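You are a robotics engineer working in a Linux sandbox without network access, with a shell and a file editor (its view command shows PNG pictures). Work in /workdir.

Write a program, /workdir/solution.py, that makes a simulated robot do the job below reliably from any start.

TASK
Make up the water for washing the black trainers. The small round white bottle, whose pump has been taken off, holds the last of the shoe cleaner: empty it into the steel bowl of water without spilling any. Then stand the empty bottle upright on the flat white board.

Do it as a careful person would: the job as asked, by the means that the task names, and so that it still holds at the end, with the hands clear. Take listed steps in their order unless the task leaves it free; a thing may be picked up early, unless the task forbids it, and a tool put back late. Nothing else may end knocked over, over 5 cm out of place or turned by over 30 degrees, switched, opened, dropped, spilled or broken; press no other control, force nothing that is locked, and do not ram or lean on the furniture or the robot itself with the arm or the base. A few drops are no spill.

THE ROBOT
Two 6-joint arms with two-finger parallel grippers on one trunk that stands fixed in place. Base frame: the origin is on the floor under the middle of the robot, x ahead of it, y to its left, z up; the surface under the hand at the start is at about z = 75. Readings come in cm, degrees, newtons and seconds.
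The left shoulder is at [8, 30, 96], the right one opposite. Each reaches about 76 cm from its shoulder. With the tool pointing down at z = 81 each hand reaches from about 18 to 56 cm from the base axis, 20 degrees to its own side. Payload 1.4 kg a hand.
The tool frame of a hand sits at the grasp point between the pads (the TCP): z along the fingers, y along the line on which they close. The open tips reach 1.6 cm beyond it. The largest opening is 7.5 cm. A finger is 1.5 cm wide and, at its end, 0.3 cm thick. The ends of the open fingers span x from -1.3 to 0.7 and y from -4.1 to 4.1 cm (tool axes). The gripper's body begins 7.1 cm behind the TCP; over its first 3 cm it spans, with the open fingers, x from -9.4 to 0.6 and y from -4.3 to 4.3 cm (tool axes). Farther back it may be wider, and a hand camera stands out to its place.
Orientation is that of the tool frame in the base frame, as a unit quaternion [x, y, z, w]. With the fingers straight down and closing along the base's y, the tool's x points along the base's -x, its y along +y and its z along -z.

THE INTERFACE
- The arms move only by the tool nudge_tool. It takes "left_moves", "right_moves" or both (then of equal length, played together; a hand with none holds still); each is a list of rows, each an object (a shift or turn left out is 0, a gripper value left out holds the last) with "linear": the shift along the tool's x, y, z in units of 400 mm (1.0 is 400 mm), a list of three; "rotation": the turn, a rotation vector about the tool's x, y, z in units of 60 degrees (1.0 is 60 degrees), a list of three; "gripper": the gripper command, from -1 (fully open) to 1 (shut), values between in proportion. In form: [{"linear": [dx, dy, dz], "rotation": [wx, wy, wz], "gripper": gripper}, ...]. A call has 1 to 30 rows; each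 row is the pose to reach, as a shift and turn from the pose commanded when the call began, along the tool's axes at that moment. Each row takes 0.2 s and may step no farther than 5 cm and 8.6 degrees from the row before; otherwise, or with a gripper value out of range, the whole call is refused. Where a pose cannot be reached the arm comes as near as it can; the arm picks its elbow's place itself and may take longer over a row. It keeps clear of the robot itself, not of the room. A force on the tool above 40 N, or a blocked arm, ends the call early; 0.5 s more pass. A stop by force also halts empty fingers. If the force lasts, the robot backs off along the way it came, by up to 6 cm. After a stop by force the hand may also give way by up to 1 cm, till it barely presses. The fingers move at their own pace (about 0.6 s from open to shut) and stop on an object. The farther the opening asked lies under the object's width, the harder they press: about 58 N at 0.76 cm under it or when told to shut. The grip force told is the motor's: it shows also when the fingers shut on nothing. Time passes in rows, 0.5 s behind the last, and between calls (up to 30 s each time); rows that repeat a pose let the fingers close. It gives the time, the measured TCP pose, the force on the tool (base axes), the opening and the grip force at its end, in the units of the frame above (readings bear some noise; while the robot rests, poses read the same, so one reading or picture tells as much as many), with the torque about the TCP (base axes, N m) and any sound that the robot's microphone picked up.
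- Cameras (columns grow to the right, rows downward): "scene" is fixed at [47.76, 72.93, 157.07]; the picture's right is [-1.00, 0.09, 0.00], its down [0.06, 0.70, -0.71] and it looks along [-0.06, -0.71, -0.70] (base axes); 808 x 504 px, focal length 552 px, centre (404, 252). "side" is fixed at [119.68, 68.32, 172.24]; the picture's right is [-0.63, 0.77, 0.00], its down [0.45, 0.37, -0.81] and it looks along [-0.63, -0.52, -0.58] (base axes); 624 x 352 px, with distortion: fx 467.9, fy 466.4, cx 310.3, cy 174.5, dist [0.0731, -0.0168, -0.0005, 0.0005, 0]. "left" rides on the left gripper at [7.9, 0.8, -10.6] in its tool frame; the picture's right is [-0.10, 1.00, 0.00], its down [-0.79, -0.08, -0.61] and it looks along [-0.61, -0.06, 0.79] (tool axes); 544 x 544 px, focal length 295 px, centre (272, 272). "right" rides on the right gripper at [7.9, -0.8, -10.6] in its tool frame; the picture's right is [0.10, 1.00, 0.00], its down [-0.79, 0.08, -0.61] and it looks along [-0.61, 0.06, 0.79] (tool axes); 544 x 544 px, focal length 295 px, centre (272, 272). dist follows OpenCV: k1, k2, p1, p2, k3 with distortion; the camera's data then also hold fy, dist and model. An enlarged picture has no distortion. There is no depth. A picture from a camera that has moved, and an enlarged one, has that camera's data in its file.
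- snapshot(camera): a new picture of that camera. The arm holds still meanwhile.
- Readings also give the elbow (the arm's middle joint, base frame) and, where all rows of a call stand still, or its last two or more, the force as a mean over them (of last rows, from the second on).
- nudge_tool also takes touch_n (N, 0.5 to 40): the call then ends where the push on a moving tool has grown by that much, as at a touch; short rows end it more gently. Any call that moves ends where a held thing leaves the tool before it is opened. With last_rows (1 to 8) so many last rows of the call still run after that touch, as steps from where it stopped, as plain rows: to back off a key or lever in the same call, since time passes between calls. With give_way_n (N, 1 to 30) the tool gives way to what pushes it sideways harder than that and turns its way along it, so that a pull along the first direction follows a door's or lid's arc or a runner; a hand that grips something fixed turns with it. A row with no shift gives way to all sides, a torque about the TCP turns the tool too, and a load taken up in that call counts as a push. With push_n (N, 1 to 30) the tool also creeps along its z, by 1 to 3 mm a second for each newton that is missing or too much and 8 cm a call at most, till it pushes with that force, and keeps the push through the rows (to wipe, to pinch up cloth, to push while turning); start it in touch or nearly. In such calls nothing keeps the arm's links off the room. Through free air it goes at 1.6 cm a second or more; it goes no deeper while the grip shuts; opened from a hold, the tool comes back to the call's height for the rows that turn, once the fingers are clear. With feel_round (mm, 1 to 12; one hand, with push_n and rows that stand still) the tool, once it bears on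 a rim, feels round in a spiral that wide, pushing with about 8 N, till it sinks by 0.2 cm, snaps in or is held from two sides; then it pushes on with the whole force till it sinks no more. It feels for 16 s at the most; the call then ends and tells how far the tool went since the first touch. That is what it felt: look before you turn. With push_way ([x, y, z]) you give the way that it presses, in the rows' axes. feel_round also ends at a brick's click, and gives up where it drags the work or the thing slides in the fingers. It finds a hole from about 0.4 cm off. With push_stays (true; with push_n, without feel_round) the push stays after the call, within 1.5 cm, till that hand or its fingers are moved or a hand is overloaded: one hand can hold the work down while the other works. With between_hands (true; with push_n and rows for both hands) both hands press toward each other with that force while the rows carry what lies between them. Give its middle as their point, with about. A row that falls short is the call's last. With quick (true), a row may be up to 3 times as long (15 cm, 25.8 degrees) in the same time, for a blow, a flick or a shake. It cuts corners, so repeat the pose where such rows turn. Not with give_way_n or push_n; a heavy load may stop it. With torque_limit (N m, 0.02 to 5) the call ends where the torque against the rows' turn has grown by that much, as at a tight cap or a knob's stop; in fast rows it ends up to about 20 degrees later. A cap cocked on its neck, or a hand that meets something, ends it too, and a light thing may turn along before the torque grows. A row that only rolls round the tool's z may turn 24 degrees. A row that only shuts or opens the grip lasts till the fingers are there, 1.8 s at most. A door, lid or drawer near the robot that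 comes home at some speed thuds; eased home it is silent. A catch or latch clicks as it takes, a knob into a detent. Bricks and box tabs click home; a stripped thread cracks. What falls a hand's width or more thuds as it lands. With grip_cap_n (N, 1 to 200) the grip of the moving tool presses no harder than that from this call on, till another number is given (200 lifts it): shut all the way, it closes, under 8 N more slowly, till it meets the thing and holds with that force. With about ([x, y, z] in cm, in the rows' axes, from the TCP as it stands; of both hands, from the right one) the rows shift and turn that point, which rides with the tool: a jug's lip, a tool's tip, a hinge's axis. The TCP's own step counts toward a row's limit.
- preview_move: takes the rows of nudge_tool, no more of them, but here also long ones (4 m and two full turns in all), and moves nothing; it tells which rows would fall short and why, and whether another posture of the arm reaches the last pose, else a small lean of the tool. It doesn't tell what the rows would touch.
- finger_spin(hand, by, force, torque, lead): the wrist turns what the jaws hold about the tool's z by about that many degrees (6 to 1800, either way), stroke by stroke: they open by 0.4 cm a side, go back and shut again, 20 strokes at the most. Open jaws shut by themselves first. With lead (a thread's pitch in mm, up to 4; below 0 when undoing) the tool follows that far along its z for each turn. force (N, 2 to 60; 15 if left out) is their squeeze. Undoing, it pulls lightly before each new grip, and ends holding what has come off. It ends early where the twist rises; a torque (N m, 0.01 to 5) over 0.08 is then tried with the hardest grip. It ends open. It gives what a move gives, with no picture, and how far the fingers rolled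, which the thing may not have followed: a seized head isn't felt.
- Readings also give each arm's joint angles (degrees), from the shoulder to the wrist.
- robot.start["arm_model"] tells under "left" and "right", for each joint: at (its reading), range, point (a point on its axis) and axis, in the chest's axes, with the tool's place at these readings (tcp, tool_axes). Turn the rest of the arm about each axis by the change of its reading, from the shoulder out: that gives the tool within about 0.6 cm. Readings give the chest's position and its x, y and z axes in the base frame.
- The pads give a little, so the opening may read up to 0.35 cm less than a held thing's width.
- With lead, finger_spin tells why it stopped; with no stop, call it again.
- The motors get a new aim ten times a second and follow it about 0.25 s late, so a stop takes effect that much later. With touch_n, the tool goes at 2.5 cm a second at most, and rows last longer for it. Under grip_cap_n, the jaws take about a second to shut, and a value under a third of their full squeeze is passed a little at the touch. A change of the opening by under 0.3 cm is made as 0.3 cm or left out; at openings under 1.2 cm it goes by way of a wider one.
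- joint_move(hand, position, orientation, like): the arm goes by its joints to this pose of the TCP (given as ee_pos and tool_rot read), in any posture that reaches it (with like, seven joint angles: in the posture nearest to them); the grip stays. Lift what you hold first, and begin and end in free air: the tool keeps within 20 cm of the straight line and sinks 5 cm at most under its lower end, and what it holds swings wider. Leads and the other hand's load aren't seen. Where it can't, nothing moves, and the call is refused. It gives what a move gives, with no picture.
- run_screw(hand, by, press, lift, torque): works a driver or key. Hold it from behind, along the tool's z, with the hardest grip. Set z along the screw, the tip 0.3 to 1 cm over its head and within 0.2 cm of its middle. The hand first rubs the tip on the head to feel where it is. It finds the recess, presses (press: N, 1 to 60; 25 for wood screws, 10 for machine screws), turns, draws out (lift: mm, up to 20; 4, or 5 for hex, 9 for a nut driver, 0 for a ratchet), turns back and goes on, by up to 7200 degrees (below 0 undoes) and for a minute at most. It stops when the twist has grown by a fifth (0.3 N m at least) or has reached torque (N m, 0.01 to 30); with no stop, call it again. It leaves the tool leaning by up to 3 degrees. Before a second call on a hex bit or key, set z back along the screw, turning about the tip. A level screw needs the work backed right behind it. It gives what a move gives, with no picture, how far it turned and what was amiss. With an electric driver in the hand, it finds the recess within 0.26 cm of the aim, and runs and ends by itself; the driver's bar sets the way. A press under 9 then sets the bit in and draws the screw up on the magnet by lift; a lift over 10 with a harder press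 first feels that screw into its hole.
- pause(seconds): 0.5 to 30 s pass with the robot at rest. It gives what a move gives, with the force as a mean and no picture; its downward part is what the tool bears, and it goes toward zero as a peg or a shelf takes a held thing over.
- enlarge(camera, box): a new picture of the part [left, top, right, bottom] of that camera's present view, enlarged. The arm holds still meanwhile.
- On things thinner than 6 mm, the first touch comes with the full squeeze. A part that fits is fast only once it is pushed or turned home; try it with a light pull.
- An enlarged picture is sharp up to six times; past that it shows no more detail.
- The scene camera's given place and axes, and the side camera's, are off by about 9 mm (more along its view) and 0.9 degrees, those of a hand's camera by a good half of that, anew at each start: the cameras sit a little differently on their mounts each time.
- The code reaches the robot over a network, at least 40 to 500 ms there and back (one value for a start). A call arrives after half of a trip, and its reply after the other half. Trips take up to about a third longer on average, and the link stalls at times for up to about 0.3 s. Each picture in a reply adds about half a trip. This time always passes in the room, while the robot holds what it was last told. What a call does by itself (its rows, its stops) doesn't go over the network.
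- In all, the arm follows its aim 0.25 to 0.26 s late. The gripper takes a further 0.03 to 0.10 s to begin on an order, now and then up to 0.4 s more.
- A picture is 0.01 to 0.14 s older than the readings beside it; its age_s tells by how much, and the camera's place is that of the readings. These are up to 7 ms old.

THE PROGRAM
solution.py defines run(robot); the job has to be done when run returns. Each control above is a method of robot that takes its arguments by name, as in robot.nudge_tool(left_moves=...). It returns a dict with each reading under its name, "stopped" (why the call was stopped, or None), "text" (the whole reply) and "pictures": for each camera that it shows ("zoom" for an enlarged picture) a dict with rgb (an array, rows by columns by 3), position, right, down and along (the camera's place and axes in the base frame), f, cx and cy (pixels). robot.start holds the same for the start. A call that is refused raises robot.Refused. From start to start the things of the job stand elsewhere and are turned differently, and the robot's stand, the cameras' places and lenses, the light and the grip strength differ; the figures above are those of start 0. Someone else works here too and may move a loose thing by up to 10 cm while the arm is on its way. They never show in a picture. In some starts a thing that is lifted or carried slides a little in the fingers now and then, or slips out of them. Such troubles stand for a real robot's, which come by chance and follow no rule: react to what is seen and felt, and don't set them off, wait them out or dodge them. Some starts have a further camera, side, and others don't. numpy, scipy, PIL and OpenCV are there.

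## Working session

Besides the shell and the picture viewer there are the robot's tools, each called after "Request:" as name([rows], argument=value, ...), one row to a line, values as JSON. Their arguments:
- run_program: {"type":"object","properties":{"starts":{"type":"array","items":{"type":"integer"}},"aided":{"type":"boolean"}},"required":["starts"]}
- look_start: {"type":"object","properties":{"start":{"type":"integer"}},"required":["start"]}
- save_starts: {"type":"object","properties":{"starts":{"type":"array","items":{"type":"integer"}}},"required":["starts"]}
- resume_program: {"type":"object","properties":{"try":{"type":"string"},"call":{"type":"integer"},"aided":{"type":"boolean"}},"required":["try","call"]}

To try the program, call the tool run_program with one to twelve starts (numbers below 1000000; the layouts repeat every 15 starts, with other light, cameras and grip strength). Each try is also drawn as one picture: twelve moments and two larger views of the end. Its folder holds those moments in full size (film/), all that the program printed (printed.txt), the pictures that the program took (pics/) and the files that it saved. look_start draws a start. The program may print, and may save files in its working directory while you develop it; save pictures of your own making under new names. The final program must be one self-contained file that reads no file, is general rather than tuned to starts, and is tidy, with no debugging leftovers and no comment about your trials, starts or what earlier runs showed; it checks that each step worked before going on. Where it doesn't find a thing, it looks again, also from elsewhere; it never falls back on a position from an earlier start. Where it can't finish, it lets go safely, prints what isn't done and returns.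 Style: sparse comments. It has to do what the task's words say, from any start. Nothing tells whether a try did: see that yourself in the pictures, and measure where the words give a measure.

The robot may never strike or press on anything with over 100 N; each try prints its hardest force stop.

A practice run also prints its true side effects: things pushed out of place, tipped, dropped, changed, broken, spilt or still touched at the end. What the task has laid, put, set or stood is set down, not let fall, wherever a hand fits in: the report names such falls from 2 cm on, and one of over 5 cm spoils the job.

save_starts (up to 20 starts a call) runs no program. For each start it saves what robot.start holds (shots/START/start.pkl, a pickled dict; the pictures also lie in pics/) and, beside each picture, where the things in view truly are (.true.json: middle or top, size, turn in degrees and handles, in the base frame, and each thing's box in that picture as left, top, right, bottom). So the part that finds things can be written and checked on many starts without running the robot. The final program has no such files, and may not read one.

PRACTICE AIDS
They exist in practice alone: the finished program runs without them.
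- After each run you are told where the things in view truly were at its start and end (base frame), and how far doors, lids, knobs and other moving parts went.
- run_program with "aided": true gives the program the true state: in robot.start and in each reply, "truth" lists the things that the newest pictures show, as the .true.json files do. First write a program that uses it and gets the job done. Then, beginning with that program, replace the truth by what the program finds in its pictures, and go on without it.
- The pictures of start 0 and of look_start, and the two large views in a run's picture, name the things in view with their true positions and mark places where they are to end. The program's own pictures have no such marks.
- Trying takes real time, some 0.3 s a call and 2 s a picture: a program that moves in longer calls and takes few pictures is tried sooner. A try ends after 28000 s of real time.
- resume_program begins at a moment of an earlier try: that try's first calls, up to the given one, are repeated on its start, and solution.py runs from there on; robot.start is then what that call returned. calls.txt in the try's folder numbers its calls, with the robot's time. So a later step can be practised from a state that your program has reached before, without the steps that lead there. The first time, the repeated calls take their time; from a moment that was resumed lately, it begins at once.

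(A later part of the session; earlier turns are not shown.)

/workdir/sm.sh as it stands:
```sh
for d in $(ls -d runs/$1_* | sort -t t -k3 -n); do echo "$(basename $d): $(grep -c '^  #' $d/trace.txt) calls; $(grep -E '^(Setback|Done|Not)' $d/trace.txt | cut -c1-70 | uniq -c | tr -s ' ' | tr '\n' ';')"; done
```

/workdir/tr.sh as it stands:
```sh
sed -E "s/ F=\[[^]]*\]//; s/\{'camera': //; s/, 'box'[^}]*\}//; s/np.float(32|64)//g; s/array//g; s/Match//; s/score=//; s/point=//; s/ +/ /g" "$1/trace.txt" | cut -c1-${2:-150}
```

Request:
run_program(starts=[1032,1077,1092,1065,1074,1079,2001,2002,2003,2004,2006,2008])

```text
start 1032: the program ran to its end; ended at 98 s after 50 calls; force stops 0; side effects: none; picture: runs/013_start1032/film.png
truly, at the start (base frame, cm): foam cleaner bottle middle [32.5, -19.6, 81.2], turned 81.0 degrees; steel bowl middle [68.7, -4.4, 79.8], turned 90.0 degrees; white shelf board middle [41.1, 23.9, 76.1], turned -103.0 degrees; pump collar middle [48.1, -38.0, 78.4], turned 142.0 degrees; foam cleaner pump middle [56.2, -36.8, 76.3], slid to -0.0 (shut 0.0, open 1.3); stiff nylon shoe brush middle [67.5, -30.8, 76.8], turned 99.0 degrees; horsehair shoe brush middle [67.1, -37.6, 77.2], turned 99.0 degrees; narrow detail brush middle [68.2, -22.7, 75.5], turned 107.0 degrees; red sole brush middle [67.6, 10.9, 77.0], turned 78.0 degrees; laptop lid middle [72.8, 36.8, 86.6], turned to 111.0 degrees (shut 0.0, open 111.0); tongue of the black left trainer middle [69.8, -48.1, 83.8], turned to -0.0 degrees (shut 0.0, open 50.0); black left trainer middle [69.6, -47.9, 81.1], turned 98.0 degrees; laptop esc key middle [76.9, 22.0, 76.5], slid to -0.0 (shut 0.0, open 0.2); laptop f one key middle [77.4, 23.8,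 76.5], slid to -0.0 (shut 0.0, open 0.2); laptop f two key middle [77.9, 25.6, 76.5], slid to -0.0 (shut 0.0, open 0.2); laptop f three key middle [78.4, 27.4, 76.5], slid to -0.0 (shut 0.0, open 0.2)
truly, at the end (base frame, cm): foam cleaner bottle middle [42.7, 24.1, 83.4], turned 106.0 degrees; steel bowl middle [68.7, -4.4, 79.8], turned 90.0 degrees; white shelf board middle [41.1, 23.9, 76.1], turned -103.0 degrees
truly, parts that move: foam cleaner pump slides from 0 (shut) to 13 (open) mm: -0 at the start, -0 to -0 on the way, -0 at the end; laptop lid turns from 0 (shut) to 111 (open) degrees: 111 at the start, 111 to 111 on the way, 111 at the end; tongue of the black left trainer turns from 0 (shut) to 50 (open) degrees: -0 at the start, -0 to -0 on the way, -0 at the end; laptop esc key slides from 0 (shut) to 2 (open) mm: -0 at the start, -0 to -0 on the way, -0 at the end; laptop f one key slides from 0 (shut) to 2 (open) mm: -0 at the start, -0 to -0 on the way, -0 at the end; laptop f two key slides from 0 (shut) to 2 (open) mm: -0 at the start, -0 to -0 on the way, -0 at the end; laptop f three key slides from 0 (shut) to 2 (open) mm: -0 at the start, -0 to -0 on the way, -0 at the end; laptop f four key slides from 0 (shut) to 2 (open) mm: -0 at the start, -0 to -0 on the way, -0 at the end
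Done: the cleaner is in the bowl and the bottle stands on the board.

start 1077: the program ran to its end; ended at 213 s after 93 calls; force stops 0; side effects: none; picture: runs/013_start1077/film.png
truly, at the start (base frame, cm): foam cleaner bottle middle [32.5, -19.6, 81.2], turned 81.0 degrees; steel bowl middle [68.7, -4.4, 79.8], turned 90.0 degrees; white shelf board middle [41.1, 23.9, 76.1], turned -103.0 degrees; pump collar middle [48.1, -38.0, 78.4], turned 142.0 degrees; foam cleaner pump middle [56.2, -36.8, 76.3], slid to -0.0 (shut 0.0, open 1.3); stiff nylon shoe brush middle [67.5, -30.8, 76.8], turned 99.0 degrees; horsehair shoe brush middle [67.1, -37.6, 77.2], turned 99.0 degrees; narrow detail brush middle [68.2, -22.7, 75.5], turned 107.0 degrees; red sole brush middle [67.6, 10.9, 77.0], turned 78.0 degrees; laptop lid middle [72.8, 36.8, 86.6], turned to 111.0 degrees (shut 0.0, open 111.0); tongue of the black left trainer middle [69.8, -48.1, 83.8], turned to -0.0 degrees (shut 0.0, open 50.0); black left trainer middle [69.6, -47.9, 81.1], turned 98.0 degrees; laptop esc key middle [76.9, 22.0, 76.5], slid to -0.0 (shut 0.0, open 0.2); laptop f one key middle [77.4, 23.8, 76.5], slid to -0.0 (shut 0.0, open 0.2); laptop f two key middle [77.9, 25.6, 76.5], slid to -0.0 (shut 0.0, open 0.2); laptop f three key middle [78.4, 27.4, 76.5], slid to -0.0 (shut 0.0, open 0.2)
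truly, at the end (base frame, cm): foam cleaner bottle middle [43.7, 22.8, 83.4], turned 134.0 degrees; steel bowl middle [68.7, -4.4, 79.8], turned 90.0 degrees; white shelf board middle [41.1, 23.9, 76.1], turned -103.0 degrees
truly, parts that move: foam cleaner pump slides from 0 (shut) to 13 (open) mm: -0 at the start, -0 to -0 on the way, -0 at the end; laptop lid turns from 0 (shut) to 111 (open) degrees: 111 at the start, 111 to 111 on the way, 111 at the end; tongue of the black left trainer turns from 0 (shut) to 50 (open) degrees: -0 at the start, -0 to -0 on the way, -0 at the end; laptop esc key slides from 0 (shut) to 2 (open) mm: -0 at the start, -0 to -0 on the way, -0 at the end; laptop f one key slides from 0 (shut) to 2 (open) mm: -0 at the start, -0 to -0 on the way, -0 at the end; laptop f two key slides from 0 (shut) to 2 (open) mm: -0 at the start, -0 to -0 on the way, -0 at the end; laptop f three key slides from 0 (shut) to 2 (open) mm: -0 at the start, -0 to -0 on the way, -0 at the end; laptop f four key slides from 0 (shut) to 2 (open) mm: -0 at the start, -0 to -0 on the way, -0 at the end
Done: the cleaner is in the bowl and the bottle stands on the board.

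start 1092: the program ran to its end; ended at 155 s after 56 calls; force stops 0; side effects: none; picture: runs/013_start1092/film.png
truly, at the start (base frame, cm): foam cleaner bottle middle [32.5, -19.6, 81.2], turned 81.0 degrees; steel bowl middle [68.7, -4.4, 79.8], turned 90.0 degrees; white shelf board middle [41.1, 23.9, 76.1], turned -103.0 degrees; pump collar middle [48.1, -38.0, 78.4], turned 142.0 degrees; foam cleaner pump middle [56.2, -36.8, 76.3], slid to -0.0 (shut 0.0, open 1.3); stiff nylon shoe brush middle [67.5, -30.8, 76.8], turned 99.0 degrees; horsehair shoe brush middle [67.1, -37.6, 77.2], turned 99.0 degrees; narrow detail brush middle [68.2, -22.7, 75.5], turned 107.0 degrees; red sole brush middle [67.6, 10.9, 77.0], turned 78.0 degrees; laptop lid middle [72.8, 36.8, 86.6], turned to 111.0 degrees (shut 0.0, open 111.0); tongue of the black left trainer middle [69.8, -48.1, 83.8], turned to -0.0 degrees (shut 0.0, open 50.0); black left trainer middle [69.6, -47.9, 81.1], turned 98.0 degrees; laptop esc key middle [76.9, 22.0, 76.5], slid to -0.0 (shut 0.0, open 0.2); laptop f one key middle [77.4, 23.8, 76.5], slid to -0.0 (shut 0.0, open 0.2); laptop f two key middle [77.9, 25.6, 76.5], slid to -0.0 (shut 0.0, open 0.2); laptop f three key middle [78.4, 27.4, 76.5], slid to -0.0 (shut 0.0, open 0.2)
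truly, at the end (base frame, cm): foam cleaner bottle middle [40.6, 23.8, 83.4], turned 102.0 degrees; steel bowl middle [68.7, -4.4, 79.8], turned 90.0 degrees; white shelf board middle [41.1, 23.9, 76.1], turned -103.0 degrees
truly, parts that move: foam cleaner pump slides from 0 (shut) to 13 (open) mm: -0 at the start, -0 to -0 on the way, -0 at the end; laptop lid turns from 0 (shut) to 111 (open) degrees: 111 at the start, 111 to 111 on the way, 111 at the end; tongue of the black left trainer turns from 0 (shut) to 50 (open) degrees: -0 at the start, -0 to -0 on the way, -0 at the end; laptop esc key slides from 0 (shut) to 2 (open) mm: -0 at the start, -0 to -0 on the way, -0 at the end; laptop f one key slides from 0 (shut) to 2 (open) mm: -0 at the start, -0 to -0 on the way, -0 at the end; laptop f two key slides from 0 (shut) to 2 (open) mm: -0 at the start, -0 to -0 on the way, -0 at the end; laptop f three key slides from 0 (shut) to 2 (open) mm: -0 at the start, -0 to -0 on the way, -0 at the end; laptop f four key slides from 0 (shut) to 2 (open) mm: -0 at the start, -0 to -0 on the way, -0 at the end
Done: the cleaner is in the bowl and the bottle stands on the board.

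start 1065: the program ran to its end; ended at 115 s after 53 calls; force stops 0; side effects: none; picture: runs/013_start1065/film.png
truly, at the start (base frame, cm): foam cleaner bottle middle [31.7, -21.3, 81.2], turned 50.0 degrees; steel bowl middle [63.7, -4.4, 79.8], turned 90.0 degrees; white shelf board middle [34.9, 25.9, 76.1], turned -171.0 degrees; pump collar middle [43.1, -38.0, 78.4], turned 142.0 degrees; foam cleaner pump middle [51.2, -36.8, 76.3], slid to -0.0 (shut 0.0, open 1.3); stiff nylon shoe brush middle [62.5, -30.8, 76.8], turned 99.0 degrees; horsehair shoe brush middle [62.1, -37.6, 77.2], turned 99.0 degrees; narrow detail brush middle [63.2, -22.7, 75.5], turned 107.0 degrees; laptop lid middle [67.8, 36.8, 86.6], turned to 111.0 degrees (shut 0.0, open 111.0); red sole brush middle [62.6, 10.9, 77.0], turned 78.0 degrees; tongue of the black left trainer middle [64.8, -48.1, 83.8], turned to -0.0 degrees (shut 0.0, open 50.0); black left trainer middle [64.6, -47.9, 81.1], turned 98.0 degrees; laptop esc key middle [71.9, 22.0, 76.5], slid to -0.0 (shut 0.0, open 0.2); laptop f one key middle [72.4, 23.8, 76.5], slid to -0.0 (shut 0.0, open 0.2); laptop f two key middle [72.9, 25.6, 76.5], slid to -0.0 (shut 0.0, open 0.2); laptop grave key middle [73.4, 21.5, 76.5], slid to -0.0 (shut 0.0, open 0.2)
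truly, at the end (base frame, cm): foam cleaner bottle middle [35.8, 26.8, 83.4], turned 64.0 degrees; steel bowl middle [63.7, -4.4, 79.8], turned 90.0 degrees; white shelf board middle [34.9, 25.9, 76.1], turned -171.0 degrees; pump collar middle [43.1, -38.0, 78.4], turned 142.0 degrees
truly, parts that move: foam cleaner pump slides from 0 (shut) to 13 (open) mm: -0 at the start, -0 to -0 on the way, -0 at the end; laptop lid turns from 0 (shut) to 111 (open) degrees: 111 at the start, 111 to 111.1 on the way, 111.1 at the end; tongue of the black left trainer turns from 0 (shut) to 50 (open) degrees: -0 at the start, -0 to -0 on the way, -0 at the end; laptop esc key slides from 0 (shut) to 2 (open) mm: -0 at the start, -0 to -0 on the way, -0 at the end; laptop f one key slides from 0 (shut) to 2 (open) mm: -0 at the start, -0 to -0 on the way, -0 at the end; laptop f two key slides from 0 (shut) to 2 (open) mm: -0 at the start, -0 to -0 on the way, -0 at the end; laptop grave key slides from 0 (shut) to 2 (open) mm: -0 at the start, -0 to -0 on the way, -0 at the end; laptop one key slides from 0 (shut) to 2 (open) mm: -0 at the start, -0 to -0 on the way, -0 at the end
Done: the cleaner is in the bowl and the bottle stands on the board.

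start 1074: the program ran to its end; ended at 182 s after 78 calls; force stops 0; side effects: none; picture: runs/013_start1074/film.png
truly, at the start (base frame, cm): foam cleaner bottle middle [53.0, -17.1, 81.2], turned 39.0 degrees; steel bowl middle [68.7, 0.6, 79.8], turned 90.0 degrees; white shelf board middle [38.4, 29.6, 76.1], turned -79.0 degrees; pump collar middle [48.1, -33.0, 78.4], turned 142.0 degrees; foam cleaner pump middle [56.2, -31.8, 76.3], slid to -0.0 (shut 0.0, open 1.3); horsehair shoe brush middle [67.1, -32.6, 77.2], turned 99.0 degrees; red sole brush middle [67.6, 15.9, 77.0], turned 78.0 degrees; stiff nylon shoe brush middle [67.5, -25.8, 76.8], turned 99.0 degrees; narrow detail brush middle [68.2, -17.7, 75.5], turned 107.0 degrees; tongue of the black left trainer middle [69.8, -43.1, 83.8], turned to -0.0 degrees (shut 0.0, open 50.0); laptop lid middle [72.8, 41.8, 86.6], turned to 111.0 degrees (shut 0.0, open 111.0); black left trainer middle [69.6, -42.9, 81.1], turned 98.0 degrees; laptop esc key middle [76.9, 27.0, 76.5], slid to -0.0 (shut 0.0, open 0.2); laptop f one key middle [77.4, 28.8, 76.5], slid to -0.0 (shut 0.0, open 0.2); laptop f two key middle [77.9, 30.6, 76.5], slid to -0.0 (shut 0.0, open 0.2); long-handled scouring brush middle [83.2, 18.8, 76.7], turned 83.0 degrees
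truly, at the end (base frame, cm): foam cleaner bottle middle [38.5, 27.9, 83.4], turned 76.0 degrees; steel bowl middle [68.7, 0.6, 79.8], turned 90.0 degrees; white shelf board middle [38.4, 29.6, 76.1], turned -79.0 degrees
truly, parts that move: foam cleaner pump slides from 0 (shut) to 13 (open) mm: -0 at the start, -0 to -0 on the way, -0 at the end; tongue of the black left trainer turns from 0 (shut) to 50 (open) degrees: -0 at the start, -0 to -0 on the way, -0 at the end; laptop lid turns from 0 (shut) to 111 (open) degrees: 111 at the start, 111 to 111 on the way, 111 at the end; laptop esc key slides from 0 (shut) to 2 (open) mm: -0 at the start, -0 to -0 on the way, -0 at the end; laptop f one key slides from 0 (shut) to 2 (open) mm: -0 at the start, -0 to -0 on the way, -0 at the end; laptop f two key slides from 0 (shut) to 2 (open) mm: -0 at the start, -0 to -0 on the way, -0 at the end; laptop f three key slides from 0 (shut) to 2 (open) mm: -0 at the start, -0 to -0 on the way, -0 at the end; laptop grave key slides from 0 (shut) to 2 (open) mm: -0 at the start, -0 to -0 on the way, -0 at the end
Done: the cleaner is in the bowl and the bottle stands on the board.

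start 1079: the program ran to its end; ended at 113 s after 54 calls; force stops 0; side effects: none; picture: runs/013_start1079/film.png
truly, at the start (base frame, cm): foam cleaner bottle middle [39.5, -11.9, 81.2], turned 146.0 degrees; steel bowl middle [68.7, 0.6, 79.8], turned 90.0 degrees; white shelf board middle [44.5, 24.8, 76.1], turned 91.0 degrees; pump collar middle [48.1, -33.0, 78.4], turned 142.0 degrees; foam cleaner pump middle [56.2, -31.8, 76.3], slid to -0.0 (shut 0.0, open 1.3); horsehair shoe brush middle [67.1, -32.6, 77.2], turned 99.0 degrees; red sole brush middle [67.6, 15.9, 77.0], turned 78.0 degrees; stiff nylon shoe brush middle [67.5, -25.8, 76.8], turned 99.0 degrees; narrow detail brush middle [68.2, -17.7, 75.5], turned 107.0 degrees; laptop lid middle [72.8, 41.8, 86.6], turned to 111.0 degrees (shut 0.0, open 111.0); black left trainer middle [69.6, -42.9, 81.1], turned 98.0 degrees; laptop esc key middle [76.9, 27.0, 76.5], slid to -0.0 (shut 0.0, open 0.2); laptop f one key middle [77.4, 28.8, 76.5], slid to -0.0 (shut 0.0, open 0.2); laptop f two key middle [77.9, 30.6, 76.5], slid to -0.0 (shut 0.0, open 0.2); long-handled scouring brush middle [83.2, 18.8, 76.7], turned 83.0 degrees; laptop f three key middle [78.4, 32.4, 76.5], slid to -0.0 (shut 0.0, open 0.2)
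truly, at the end (base frame, cm): foam cleaner bottle middle [45.1, 26.0, 83.4], turned -178.0 degrees; steel bowl middle [68.7, 0.6, 79.8], turned 90.0 degrees; white shelf board middle [44.5, 24.8, 76.1], turned 91.0 degrees
truly, parts that move: foam cleaner pump slides from 0 (shut) to 13 (open) mm: -0 at the start, -0 to -0 on the way, -0 at the end; laptop lid turns from 0 (shut) to 111 (open) degrees: 111 at the start, 111 to 111 on the way, 111 at the end; laptop esc key slides from 0 (shut) to 2 (open) mm: -0 at the start, -0 to -0 on the way, -0 at the end; laptop f one key slides from 0 (shut) to 2 (open) mm: -0 at the start, -0 to -0 on the way, -0 at the end; laptop f two key slides from 0 (shut) to 2 (open) mm: -0 at the start, -0 to -0 on the way, -0 at the end; laptop f three key slides from 0 (shut) to 2 (open) mm: -0 at the start, -0 to -0 on the way, -0 at the end; laptop grave key slides from 0 (shut) to 2 (open) mm: -0 at the start, -0 to -0 on the way, -0 at the end; laptop one key slides from 0 (shut) to 2 (open) mm: -0 at the start, -0 to -0 on the way, -0 at the end
Done: the cleaner is in the bowl and the bottle stands on the board.

start 2001: the program ran to its end; ended at 105 s after 46 calls; force stops 0; side effects: none; picture: runs/013_start2001/film.png
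truly, at the start (base frame, cm): foam cleaner bottle middle [47.8, -19.2, 81.2], turned -165.0 degrees; steel bowl middle [68.7, -9.4, 79.8], turned 90.0 degrees; white shelf board middle [40.3, 3.5, 76.1], turned -103.0 degrees; pump collar middle [48.1, -43.0, 78.4], turned 142.0 degrees; foam cleaner pump middle [56.2, -41.8, 76.3], slid to -0.0 (shut 0.0, open 1.3); narrow detail brush middle [68.2, -27.7, 75.5], turned 107.0 degrees; stiff nylon shoe brush middle [67.5, -35.8, 76.8], turned 99.0 degrees; horsehair shoe brush middle [67.1, -42.6, 77.2], turned 99.0 degrees; laptop lid middle [72.8, 31.8, 86.6], turned to 111.0 degrees (shut 0.0, open 111.0); red sole brush middle [67.6, 5.9, 77.0], turned 78.0 degrees; tongue of the black left trainer middle [69.8, -53.1, 83.8], turned to -0.0 degrees (shut 0.0, open 50.0); black left trainer middle [69.6, -52.9, 81.1], turned 98.0 degrees; laptop f one key middle [77.4, 18.8, 76.5], slid to -0.0 (shut 0.0, open 0.2); laptop f two key middle [77.9, 20.6, 76.5], slid to -0.0 (shut 0.0, open 0.2); laptop esc key middle [76.9, 17.0, 76.5], slid to -0.0 (shut 0.0, open 0.2); laptop f three key middle [78.4, 22.4, 76.5], slid to -0.0 (shut 0.0, open 0.2)
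truly, at the end (base frame, cm): foam cleaner bottle middle [40.8, 3.0, 83.4], turned -137.0 degrees; steel bowl middle [68.7, -9.4, 79.8], turned 90.0 degrees; white shelf board middle [40.3, 3.5, 76.1], turned -103.0 degrees
truly, parts that move: foam cleaner pump slides from 0 (shut) to 13 (open) mm: -0 at the start, -0 to -0 on the way, -0 at the end; laptop lid turns from 0 (shut) to 111 (open) degrees: 111 at the start, 111 to 111 on the way, 111 at the end; tongue of the black left trainer turns from 0 (shut) to 50 (open) degrees: -0 at the start, -0 to -0 on the way, -0 at the end; laptop f one key slides from 0 (shut) to 2 (open) mm: -0 at the start, -0 to -0 on the way, -0 at the end; laptop f two key slides from 0 (shut) to 2 (open) mm: -0 at the start, -0 to -0 on the way, -0 at the end; laptop esc key slides from 0 (shut) to 2 (open) mm: -0 at the start, -0 to -0 on the way, -0 at the end; laptop f three key slides from 0 (shut) to 2 (open) mm: -0 at the start, -0 to -0 on the way, -0 at the end; laptop f four key slides from 0 (shut) to 2 (open) mm: -0 at the start, -0 to -0 on the way, -0 at the end
Done: the cleaner is in the bowl and the bottle stands on the board.

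start 2002: the program ran to its end; ended at 106 s after 52 calls; force stops 0; side effects: none; picture: runs/013_start2002/film.png
truly, at the start (base frame, cm): foam cleaner bottle middle [40.0, -22.2, 81.2], turned 9.0 degrees; steel bowl middle [68.7, -4.4, 79.8], turned 90.0 degrees; white shelf board middle [39.3, 15.0, 76.1], turned 72.0 degrees; pump collar middle [48.1, -38.0, 78.4], turned 142.0 degrees; foam cleaner pump middle [56.2, -36.8, 76.3], slid to -0.0 (shut 0.0, open 1.3); stiff nylon shoe brush middle [67.5, -30.8, 76.8], turned 99.0 degrees; horsehair shoe brush middle [67.1, -37.6, 77.2], turned 99.0 degrees; narrow detail brush middle [68.2, -22.7, 75.5], turned 107.0 degrees; red sole brush middle [67.6, 10.9, 77.0], turned 78.0 degrees; laptop lid middle [72.8, 36.8, 86.6], turned to 111.0 degrees (shut 0.0, open 111.0); tongue of the black left trainer middle [69.8, -48.1, 83.8], turned to -0.0 degrees (shut 0.0, open 50.0); black left trainer middle [69.6, -47.9, 81.1], turned 98.0 degrees; long-handled scouring brush middle [83.2, 13.8, 76.7], turned 83.0 degrees; laptop tab key middle [80.4, 21.5, 76.5], slid to -0.0 (shut 0.0, open 0.2)
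truly, at the end (base frame, cm): foam cleaner bottle middle [39.7, 13.9, 83.4], turned 71.0 degrees; steel bowl middle [68.7, -4.4, 79.8], turned 90.0 degrees; white shelf board middle [39.3, 15.0, 76.1], turned 72.0 degrees; pump collar middle [48.1, -38.0, 78.4], turned 142.0 degrees
truly, parts that move: foam cleaner pump slides from 0 (shut) to 13 (open) mm: -0 at the start, -0 to -0 on the way, -0 at the end; laptop lid turns from 0 (shut) to 111 (open) degrees: 111 at the start, 111 to 111 on the way, 111 at the end; tongue of the black left trainer turns from 0 (shut) to 50 (open) degrees: -0 at the start, -0 to -0 on the way, -0 at the end; laptop tab key slides from 0 (shut) to 2 (open) mm: -0 at the start, -0 to -0 on the way, -0 at the end; tongue of the black right trainer turns from 0 (shut) to 50 (open) degrees: -0 at the start, -0 to -0 on the way, -0 at the end; laptop esc key slides from 0 (shut) to 2 (open) mm: -0 at the start, -0 to -0 on the way, -0 at the end; laptop grave key slides from 0 (shut) to 2 (open) mm: -0 at the start, -0 to -0 on the way, -0 at the end; laptop caps key slides from 0 (shut) to 2 (open) mm: -0 at the start, -0 to -0 on the way, -0 at the end
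Done: the cleaner is in the bowl and the bottle stands on the board.

start 2003: the program ran to its end; ended at 113 s after 50 calls; force stops 0; side effects: none; picture: runs/013_start2003/film.png
truly, at the start (base frame, cm): foam cleaner bottle middle [49.4, -21.4, 81.2], turned 84.0 degrees; steel bowl middle [73.7, -4.4, 79.8], turned 90.0 degrees; white shelf board middle [48.2, 7.1, 76.1], turned 91.0 degrees; pump collar middle [53.1, -38.0, 78.4], turned 142.0 degrees; foam cleaner pump middle [61.2, -36.8, 76.3], slid to -0.0 (shut 0.0, open 1.3); stiff nylon shoe brush middle [72.5, -30.8, 76.8], turned 99.0 degrees; horsehair shoe brush middle [72.1, -37.6, 77.2], turned 99.0 degrees; narrow detail brush middle [73.2, -22.7, 75.5], turned 107.0 degrees; red sole brush middle [72.6, 10.9, 77.0], turned 78.0 degrees; laptop lid middle [77.8, 36.8, 86.6], turned to 111.0 degrees (shut 0.0, open 111.0); tongue of the black left trainer middle [74.8, -48.1, 83.8], turned to -0.0 degrees (shut 0.0, open 50.0); black left trainer middle [74.6, -47.9, 81.1], turned 98.0 degrees
truly, at the end (base frame, cm): foam cleaner bottle middle [48.4, 6.4, 83.4], turned 129.0 degrees; steel bowl middle [73.7, -4.4, 79.8], turned 90.0 degrees; white shelf board middle [48.2, 7.1, 76.1], turned 91.0 degrees
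truly, parts that move: foam cleaner pump slides from 0 (shut) to 13 (open) mm: -0 at the start, -0 to -0 on the way, -0 at the end; laptop lid turns from 0 (shut) to 111 (open) degrees: 111 at the start, 111 to 111 on the way, 111 at the end; tongue of the black left trainer turns from 0 (shut) to 50 (open) degrees: -0 at the start, -0 to -0 on the way, -0 at the end; tongue of the black right trainer turns from 0 (shut) to 50 (open) degrees: -0 at the start, -0 to -0 on the way, -0 at the end; laptop esc key slides from 0 (shut) to 2 (open) mm: -0 at the start, -0 to -0 on the way, -0 at the end; laptop grave key slides from 0 (shut) to 2 (open) mm: -0 at the start, -0 to -0 on the way, -0 at the end; laptop tab key slides from 0 (shut) to 2 (open) mm: -0 at the start, -0 to -0 on the way, -0 at the end; laptop caps key slides from 0 (shut) to 2 (open) mm: -0 at the start, -0 to -0 on the way, -0 at the end
Done: the cleaner is in the bowl and the bottle stands on the board.

start 2004: the program ran to its end; ended at 179 s after 88 calls; force stops 0; side effects: none; picture: runs/013_start2004/film.png
truly, at the start (base frame, cm): foam cleaner bottle middle [53.0, -17.1, 81.2], turned 39.0 degrees; steel bowl middle [68.7, 0.6, 79.8], turned 90.0 degrees; white shelf board middle [38.4, 29.6, 76.1], turned -79.0 degrees; pump collar middle [48.1, -33.0, 78.4], turned 142.0 degrees; foam cleaner pump middle [56.2, -31.8, 76.3], slid to -0.0 (shut 0.0, open 1.3); horsehair shoe brush middle [67.1, -32.6, 77.2], turned 99.0 degrees; red sole brush middle [67.6, 15.9, 77.0], turned 78.0 degrees; stiff nylon shoe brush middle [67.5, -25.8, 76.8], turned 99.0 degrees; narrow detail brush middle [68.2, -17.7, 75.5], turned 107.0 degrees; tongue of the black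 left trainer middle [69.8, -43.1, 83.8], turned to -0.0 degrees (shut 0.0, open 50.0); laptop lid middle [72.8, 41.8, 86.6], turned to 111.0 degrees (shut 0.0, open 111.0); black left trainer middle [69.6, -42.9, 81.1], turned 98.0 degrees; long-handled scouring brush middle [83.2, 18.8, 76.7], turned 83.0 degrees
truly, at the end (base frame, cm): foam cleaner bottle middle [38.5, 30.2, 83.4], turned 102.0 degrees; steel bowl middle [68.7, 0.6, 79.8], turned 90.0 degrees; white shelf board middle [38.4, 29.6, 76.1], turned -79.0 degrees
truly, parts that move: foam cleaner pump slides from 0 (shut) to 13 (open) mm: -0 at the start, -0 to -0 on the way, -0 at the end; tongue of the black left trainer turns from 0 (shut) to 50 (open) degrees: -0 at the start, -0 to -0 on the way, -0 at the end; laptop lid turns from 0 (shut) to 111 (open) degrees: 111 at the start, 111 to 111 on the way, 111 at the end; tongue of the black right trainer turns from 0 (shut) to 50 (open) degrees: -0 at the start, -0 to -0 on the way, -0 at the end; laptop ctrl key slides from 0 (shut) to 2 (open) mm: -0 at the start, -0 to -0 on the way, -0 at the end; laptop shift key slides from 0 (shut) to 2 (open) mm: -0 at the start, -0 to -0 on the way, -0 at the end; laptop fn key slides from 0 (shut) to 2 (open) mm: -0 at the start, -0 to -0 on the way, -0 at the end; laptop z key slides from 0 (shut) to 2 (open) mm: -0 at the start, -0 to -0 on the way, -0 at the end
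Done: the cleaner is in the bowl and the bottle stands on the board.

start 2006: the program ran to its end; ended at 103 s after 49 calls; force stops 0; side effects: none; picture: runs/013_start2006/film.png
truly, at the start (base frame, cm): foam cleaner bottle middle [54.6, -25.1, 81.2], turned 40.0 degrees; steel bowl middle [73.7, -9.4, 79.8], turned 90.0 degrees; white shelf board middle [49.3, 11.8, 76.1], turned 80.0 degrees; pump collar middle [53.1, -43.0, 78.4], turned 142.0 degrees; foam cleaner pump middle [61.2, -41.8, 76.3], slid to -0.0 (shut 0.0, open 1.3); narrow detail brush middle [73.2, -27.7, 75.5], turned 107.0 degrees; stiff nylon shoe brush middle [72.5, -35.8, 76.8], turned 99.0 degrees; horsehair shoe brush middle [72.1, -42.6, 77.2], turned 99.0 degrees; laptop lid middle [77.8, 31.8, 86.6], turned to 111.0 degrees (shut 0.0, open 111.0); red sole brush middle [72.6, 5.9, 77.0], turned 78.0 degrees; tongue of the black left trainer middle [74.8, -53.1, 83.8], turned to -0.0 degrees (shut 0.0, open 50.0); black left trainer middle [74.6, -52.9, 81.1], turned 98.0 degrees
truly, at the end (base frame, cm): foam cleaner bottle middle [48.9, 6.4, 83.4], turned 85.0 degrees; steel bowl middle [73.7, -9.4, 79.8], turned 90.0 degrees; white shelf board middle [49.3, 11.8, 76.1], turned 80.0 degrees
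truly, parts that move: foam cleaner pump slides from 0 (shut) to 13 (open) mm: -0 at the start, -0 to -0 on the way, -0 at the end; laptop lid turns from 0 (shut) to 111 (open) degrees: 111 at the start, 111 to 111 on the way, 111 at the end; tongue of the black left trainer turns from 0 (shut) to 50 (open) degrees: -0 at the start, -0 to -0 on the way, -0 at the end; tongue of the black right trainer turns from 0 (shut) to 50 (open) degrees: -0 at the start, -0 to -0 on the way, -0 at the end; laptop esc key slides from 0 (shut) to 2 (open) mm: -0 at the start, -0 to -0 on the way, -0 at the end; laptop grave key slides from 0 (shut) to 2 (open) mm: -0 at the start, -0 to -0 on the way, -0 at the end; laptop tab key slides from 0 (shut) to 2 (open) mm: -0 at the start, -0 to -0 on the way, -0 at the end; laptop caps key slides from 0 (shut) to 2 (open) mm: -0 at the start, -0 to -0 on the way, -0 at the end
Done: the cleaner is in the bowl and the bottle stands on the board.

start 2008: the program ran to its end; ended at 106 s after 56 calls; force stops 0; side effects: none; picture: runs/013_start2008/film.png
truly, at the start (base frame, cm): foam cleaner bottle middle [47.7, -28.2, 81.2], turned -157.0 degrees; steel bowl middle [68.7, -4.4, 79.8], turned 90.0 degrees; white shelf board middle [38.1, 9.7, 76.1], turned -78.0 degrees; pump collar middle [48.1, -38.0, 78.4], turned 142.0 degrees; foam cleaner pump middle [56.2, -36.8, 76.3], slid to -0.0 (shut 0.0, open 1.3); stiff nylon shoe brush middle [67.5, -30.8, 76.8], turned 99.0 degrees; horsehair shoe brush middle [67.1, -37.6, 77.2], turned 99.0 degrees; narrow detail brush middle [68.2, -22.7, 75.5], turned 107.0 degrees; red sole brush middle [67.6, 10.9, 77.0], turned 78.0 degrees; laptop lid middle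 [72.8, 36.8, 86.6], turned to 111.0 degrees (shut 0.0, open 111.0); tongue of the black left trainer middle [69.8, -48.1, 83.8], turned to -0.0 degrees (shut 0.0, open 50.0); black left trainer middle [69.6, -47.9, 81.1], turned 98.0 degrees; laptop esc key middle [76.9, 22.0, 76.5], slid to -0.0 (shut 0.0, open 0.2); laptop grave key middle [78.4, 21.5, 76.5], slid to -0.0 (shut 0.0, open 0.2); laptop one key middle [78.9, 23.4, 76.5], slid to -0.0 (shut 0.0, open 0.2); laptop two key middle [79.4, 25.2, 76.5], slid to -0.0 (shut 0.0, open 0.2)
truly, at the end (base frame, cm): foam cleaner bottle middle [37.0, 11.3, 83.4], turned -97.0 degrees; steel bowl middle [68.7, -4.4, 79.8], turned 90.0 degrees; white shelf board middle [38.1, 9.7, 76.1], turned -78.0 degrees
truly, parts that move: foam cleaner pump slides from 0 (shut) to 13 (open) mm: -0 at the start, -0 to -0 on the way, -0 at the end; laptop lid turns from 0 (shut) to 111 (open) degrees: 111 at the start, 111 to 111 on the way, 111 at the end; tongue of the black left trainer turns from 0 (shut) to 50 (open) degrees: -0 at the start, -0 to -0 on the way, -0 at the end; laptop esc key slides from 0 (shut) to 2 (open) mm: -0 at the start, -0 to -0 on the way, -0 at the end; laptop grave key slides from 0 (shut) to 2 (open) mm: -0 at the start, -0 to -0 on the way, -0 at the end; laptop one key slides from 0 (shut) to 2 (open) mm: -0 at the start, -0 to -0 on the way, -0 at the end; laptop two key slides from 0 (shut) to 2 (open) mm: -0 at the start, -0 to -0 on the way, -0 at the end; laptop three key slides from 0 (shut) to 2 (open) mm: -0 at the start, -0 to -0 on the way, -0 at the end
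Done: the cleaner is in the bowl and the bottle stands on the board.
```

```bash
cd /workdir; sh sm.sh 013 | cut -c1-60; sh tr.sh runs/013_start1065 130 | sed -n '28,52p'; grep -n -i -E "sound|thud|click|heard" runs/013_start1065/trace.txt | head; echo; sh tr.sh runs/013_start1077 110 | grep -v -E 'touch_down|settle|pic |agree|sight' | sed -n '5,30p'
```

```text
013_start1032: 50 calls;  1 Done: the cleaner is in the bowl
013_start1065: 53 calls;  1 Done: the cleaner is in the bowl
013_start1074: 78 calls;  1 Done: the cleaner is in the bowl
013_start1077: 93 calls;  1 Done: the cleaner is in the bowl
013_start1079: 54 calls;  1 Done: the cleaner is in the bowl
013_start1092: 56 calls;  1 Done: the cleaner is in the bowl
013_start2001: 46 calls;  1 Done: the cleaner is in the bowl
013_start2002: 52 calls;  1 Done: the cleaner is in the bowl
013_start2003: 50 calls;  1 Done: the cleaner is in the bowl
013_start2004: 88 calls;  1 Done: the cleaner is in the bowl
013_start2006: 49 calls;  1 Done: the cleaner is in the bowl
013_start2008: 56 calls;  1 Done: the cleaner is in the bowl
 look_into 0.75 [ 3.02 -0.03 -3.74] [ 0.59 0. -0.81] [0.18 0.19] along 4.80
 #22 t=50.1 l pour>travel n=16 p=[52.51, -14.27, 100.22] w=3.69 g=7.7 
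 #23 t=53.8 l pour>travel n=15 p=[68.82, -0.35, 96.46] w=3.69 g=7.8 
 #24 pic 'scene' start pour>fixed_views
 #25 pic 'side' start pour>fixed_views
 #26 pic 'left'} start pour
 look_into 0.77 [ 3.03 -0.03 -3.78] [ 0.59 0. -0.8 ] [0.06 0.17] along 4.84
 agree 1.03 [62.45 -3.73 84.6 ] 0.0 [(0.2, 3.0), (0.39, 2.6), (0.23, 4.7), (0.21, 1.5)]
 #27 t=61.1 l pour>tip n=26 p=[69.14, -3.09, 91.98] w=3.69 g=6.9 
 #28 t=66.8 l pour>tip n=25 p=[66.28, -4.37, 102.58] w=3.69 g=7.4 
 #29 t=71.5 r pour>tip>wait n=0 p=[17.76, -46.86, 105.1] w=7.51 g=0.1 
 #30 t=77.2 l pour>tip n=25 p=[67.02, -1.74, 97.07] w=3.69 g=7.7 
 #31 t=82.5 l stand_on_board>travel n=23 p=[36.2, 27.87, 93.32] w=3.55 g=8.6 
 #32 pic 'left'} start stand_on_board
 look_into 0.73 [ 2.29 -0.03 -4.19] [ 0.45 0. -0.89] [0.05 0.13] along 4.77
 #33 pic 'scene' start stand_on_board>fixed_views
 #34 pic 'side' start stand_on_board>fixed_views
 agree 1.37 [35.08 26.97 77.2 ] 9.0 [(0.2, 3.0), (0.32, 2.0), (0.45, 3.5), (0.4, 2.0)]
 #35 t=89.0 l stand_on_board>travel n=4 p=[34.82, 26.9, 92.35] w=3.55 g=8.9 
 #36 pic 'left'} start stand_on_board
 look_into 0.69 [ 2.29 -0.03 -4.2 ] [ 0.45 0. -0.89] [0.05 0.13] along 4.78
 #37 pic 'scene' start stand_on_board>fixed_views
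 #38 pic 'side' start stand_on_board>fixed_views
 agree 1.49 [34.94 26.6 77.2 ] 9.0 [(0.2, 3.0), (0.29, 2.0), (0.54, 3.5), (0.47, 2.0)]
 #39 t=96.0 l stand_on_board>set_down>line n=8 p=[35.5, 27.23, 87.39] w=3.55 g=8.9 

 #7 t=21.2 r survey>seek>travel n=26 p=[34.52, -1.54, 99.79] w=7.5 g=0.1 
 #9 t=31.8 r survey>seek>park>travel n=26 p=[18.22, -46.89, 105.32] w=7.5 g=0.0 
 #10 t=37.0 r pick_up>spot_from_above>travel n=18 p=[30.27, -37.27, 101.49] w=7.5 g=0.0 
 #11 t=41.3 r pick_up>spot_from_above>travel n=18 p=[34.39, -16.71, 97.36] w=7.5 g=0.1 
 #13 t=43.0 r pick_up>travel n=3 p=[32.29, -19.66, 92.57] w=7.5 g=0.1 
 #21 t=52.9 r pick_up>grip n=1 p=[32.09, -20.46, 82.46] w=3.94 g=5.4 
 #22 t=54.2 r pick_up>grip n=3 p=[32.1, -20.48, 82.46] w=3.6 g=7.9 
 #23 t=55.4 r pick_up>grip n=3 p=[32.1, -20.48, 82.46] w=3.6 g=8.3 
 #24 t=58.3 r pick_up>rise n=11 p=[32.0, -20.51, 94.74] w=3.49 g=10.2 
 look_into 0.81 [ 2.43 0.08 -3.44] [ 0.64 0. -0.77] [0.17 0.2 ] along 4.20
 #26 t=63.1 r pour>travel n=17 p=[51.14, -7.63, 105.29] w=3.49 g=9.9 
 #27 t=67.1 r pour>travel n=17 p=[71.56, -0.48, 95.21] w=3.49 g=10.2 
 look_into 0.73 [ 1.83 0.06 -3.12] [ 0.57 0. -0.82] [0.18 0.22] along 3.61
 #31 t=74.1 r pour>tip n=25 p=[73.21, -0.33, 93.19] w=3.49 g=10.0 
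 #32 t=79.6 r pour>tip n=24 p=[72.52, -2.96, 102.64] w=3.49 g=9.8 
 #33 t=84.2 r pour>tip>wait n=0 p=[72.53, -2.98, 102.58] w=3.49 g=9.7 
 #34 t=89.7 r pour>tip n=24 p=[71.46, -1.05, 97.97] w=3.49 g=9.9 
 #35 t=95.9 r stand_on_board>pass_on>travel n=23 p=[40.34, -6.14, 93.04] w=3.49 g=10.5 
 look_into 0.76 [ 1.85 0.08 -3.25] [ 0.52 0. -0.86] [0.06 0.12] along 3.74
 #37 t=99.2 r stand_on_board>pass_on>set_down>line n=10 p=[40.16, -6.11, 85.65] w=3.49 g=10.2 
 #46 t=108.8 r stand_on_board>pass_on>set_down>release n=2 p=[40.3, -6.06, 82.11] w=7.49 g=0.0 
 #47 t=112.0 r stand_on_board>pass_on>set_down>withdraw>line n=13 p=[38.41, -4.22, 91.55] w=7.49 g=0.1 
 #48 t=113.7 r survey>park>rise n=5 p=[38.98, -3.32, 96.37] w=7.49 g=0.0 
 #49 t=118.3 r survey>park>travel n=20 p=[37.03, -36.06, 103.38] w=7.49 g=0.1 
 #50 t=123.0 r survey>park>travel n=20 p=[17.62, -46.9, 104.96] w=7.49 g=0.2 
 #53 t=133.1 l pick_up>spot_from_above>travel n=24 p=[41.26, 34.71, 105.03] w=7.5 g=0.0 
```

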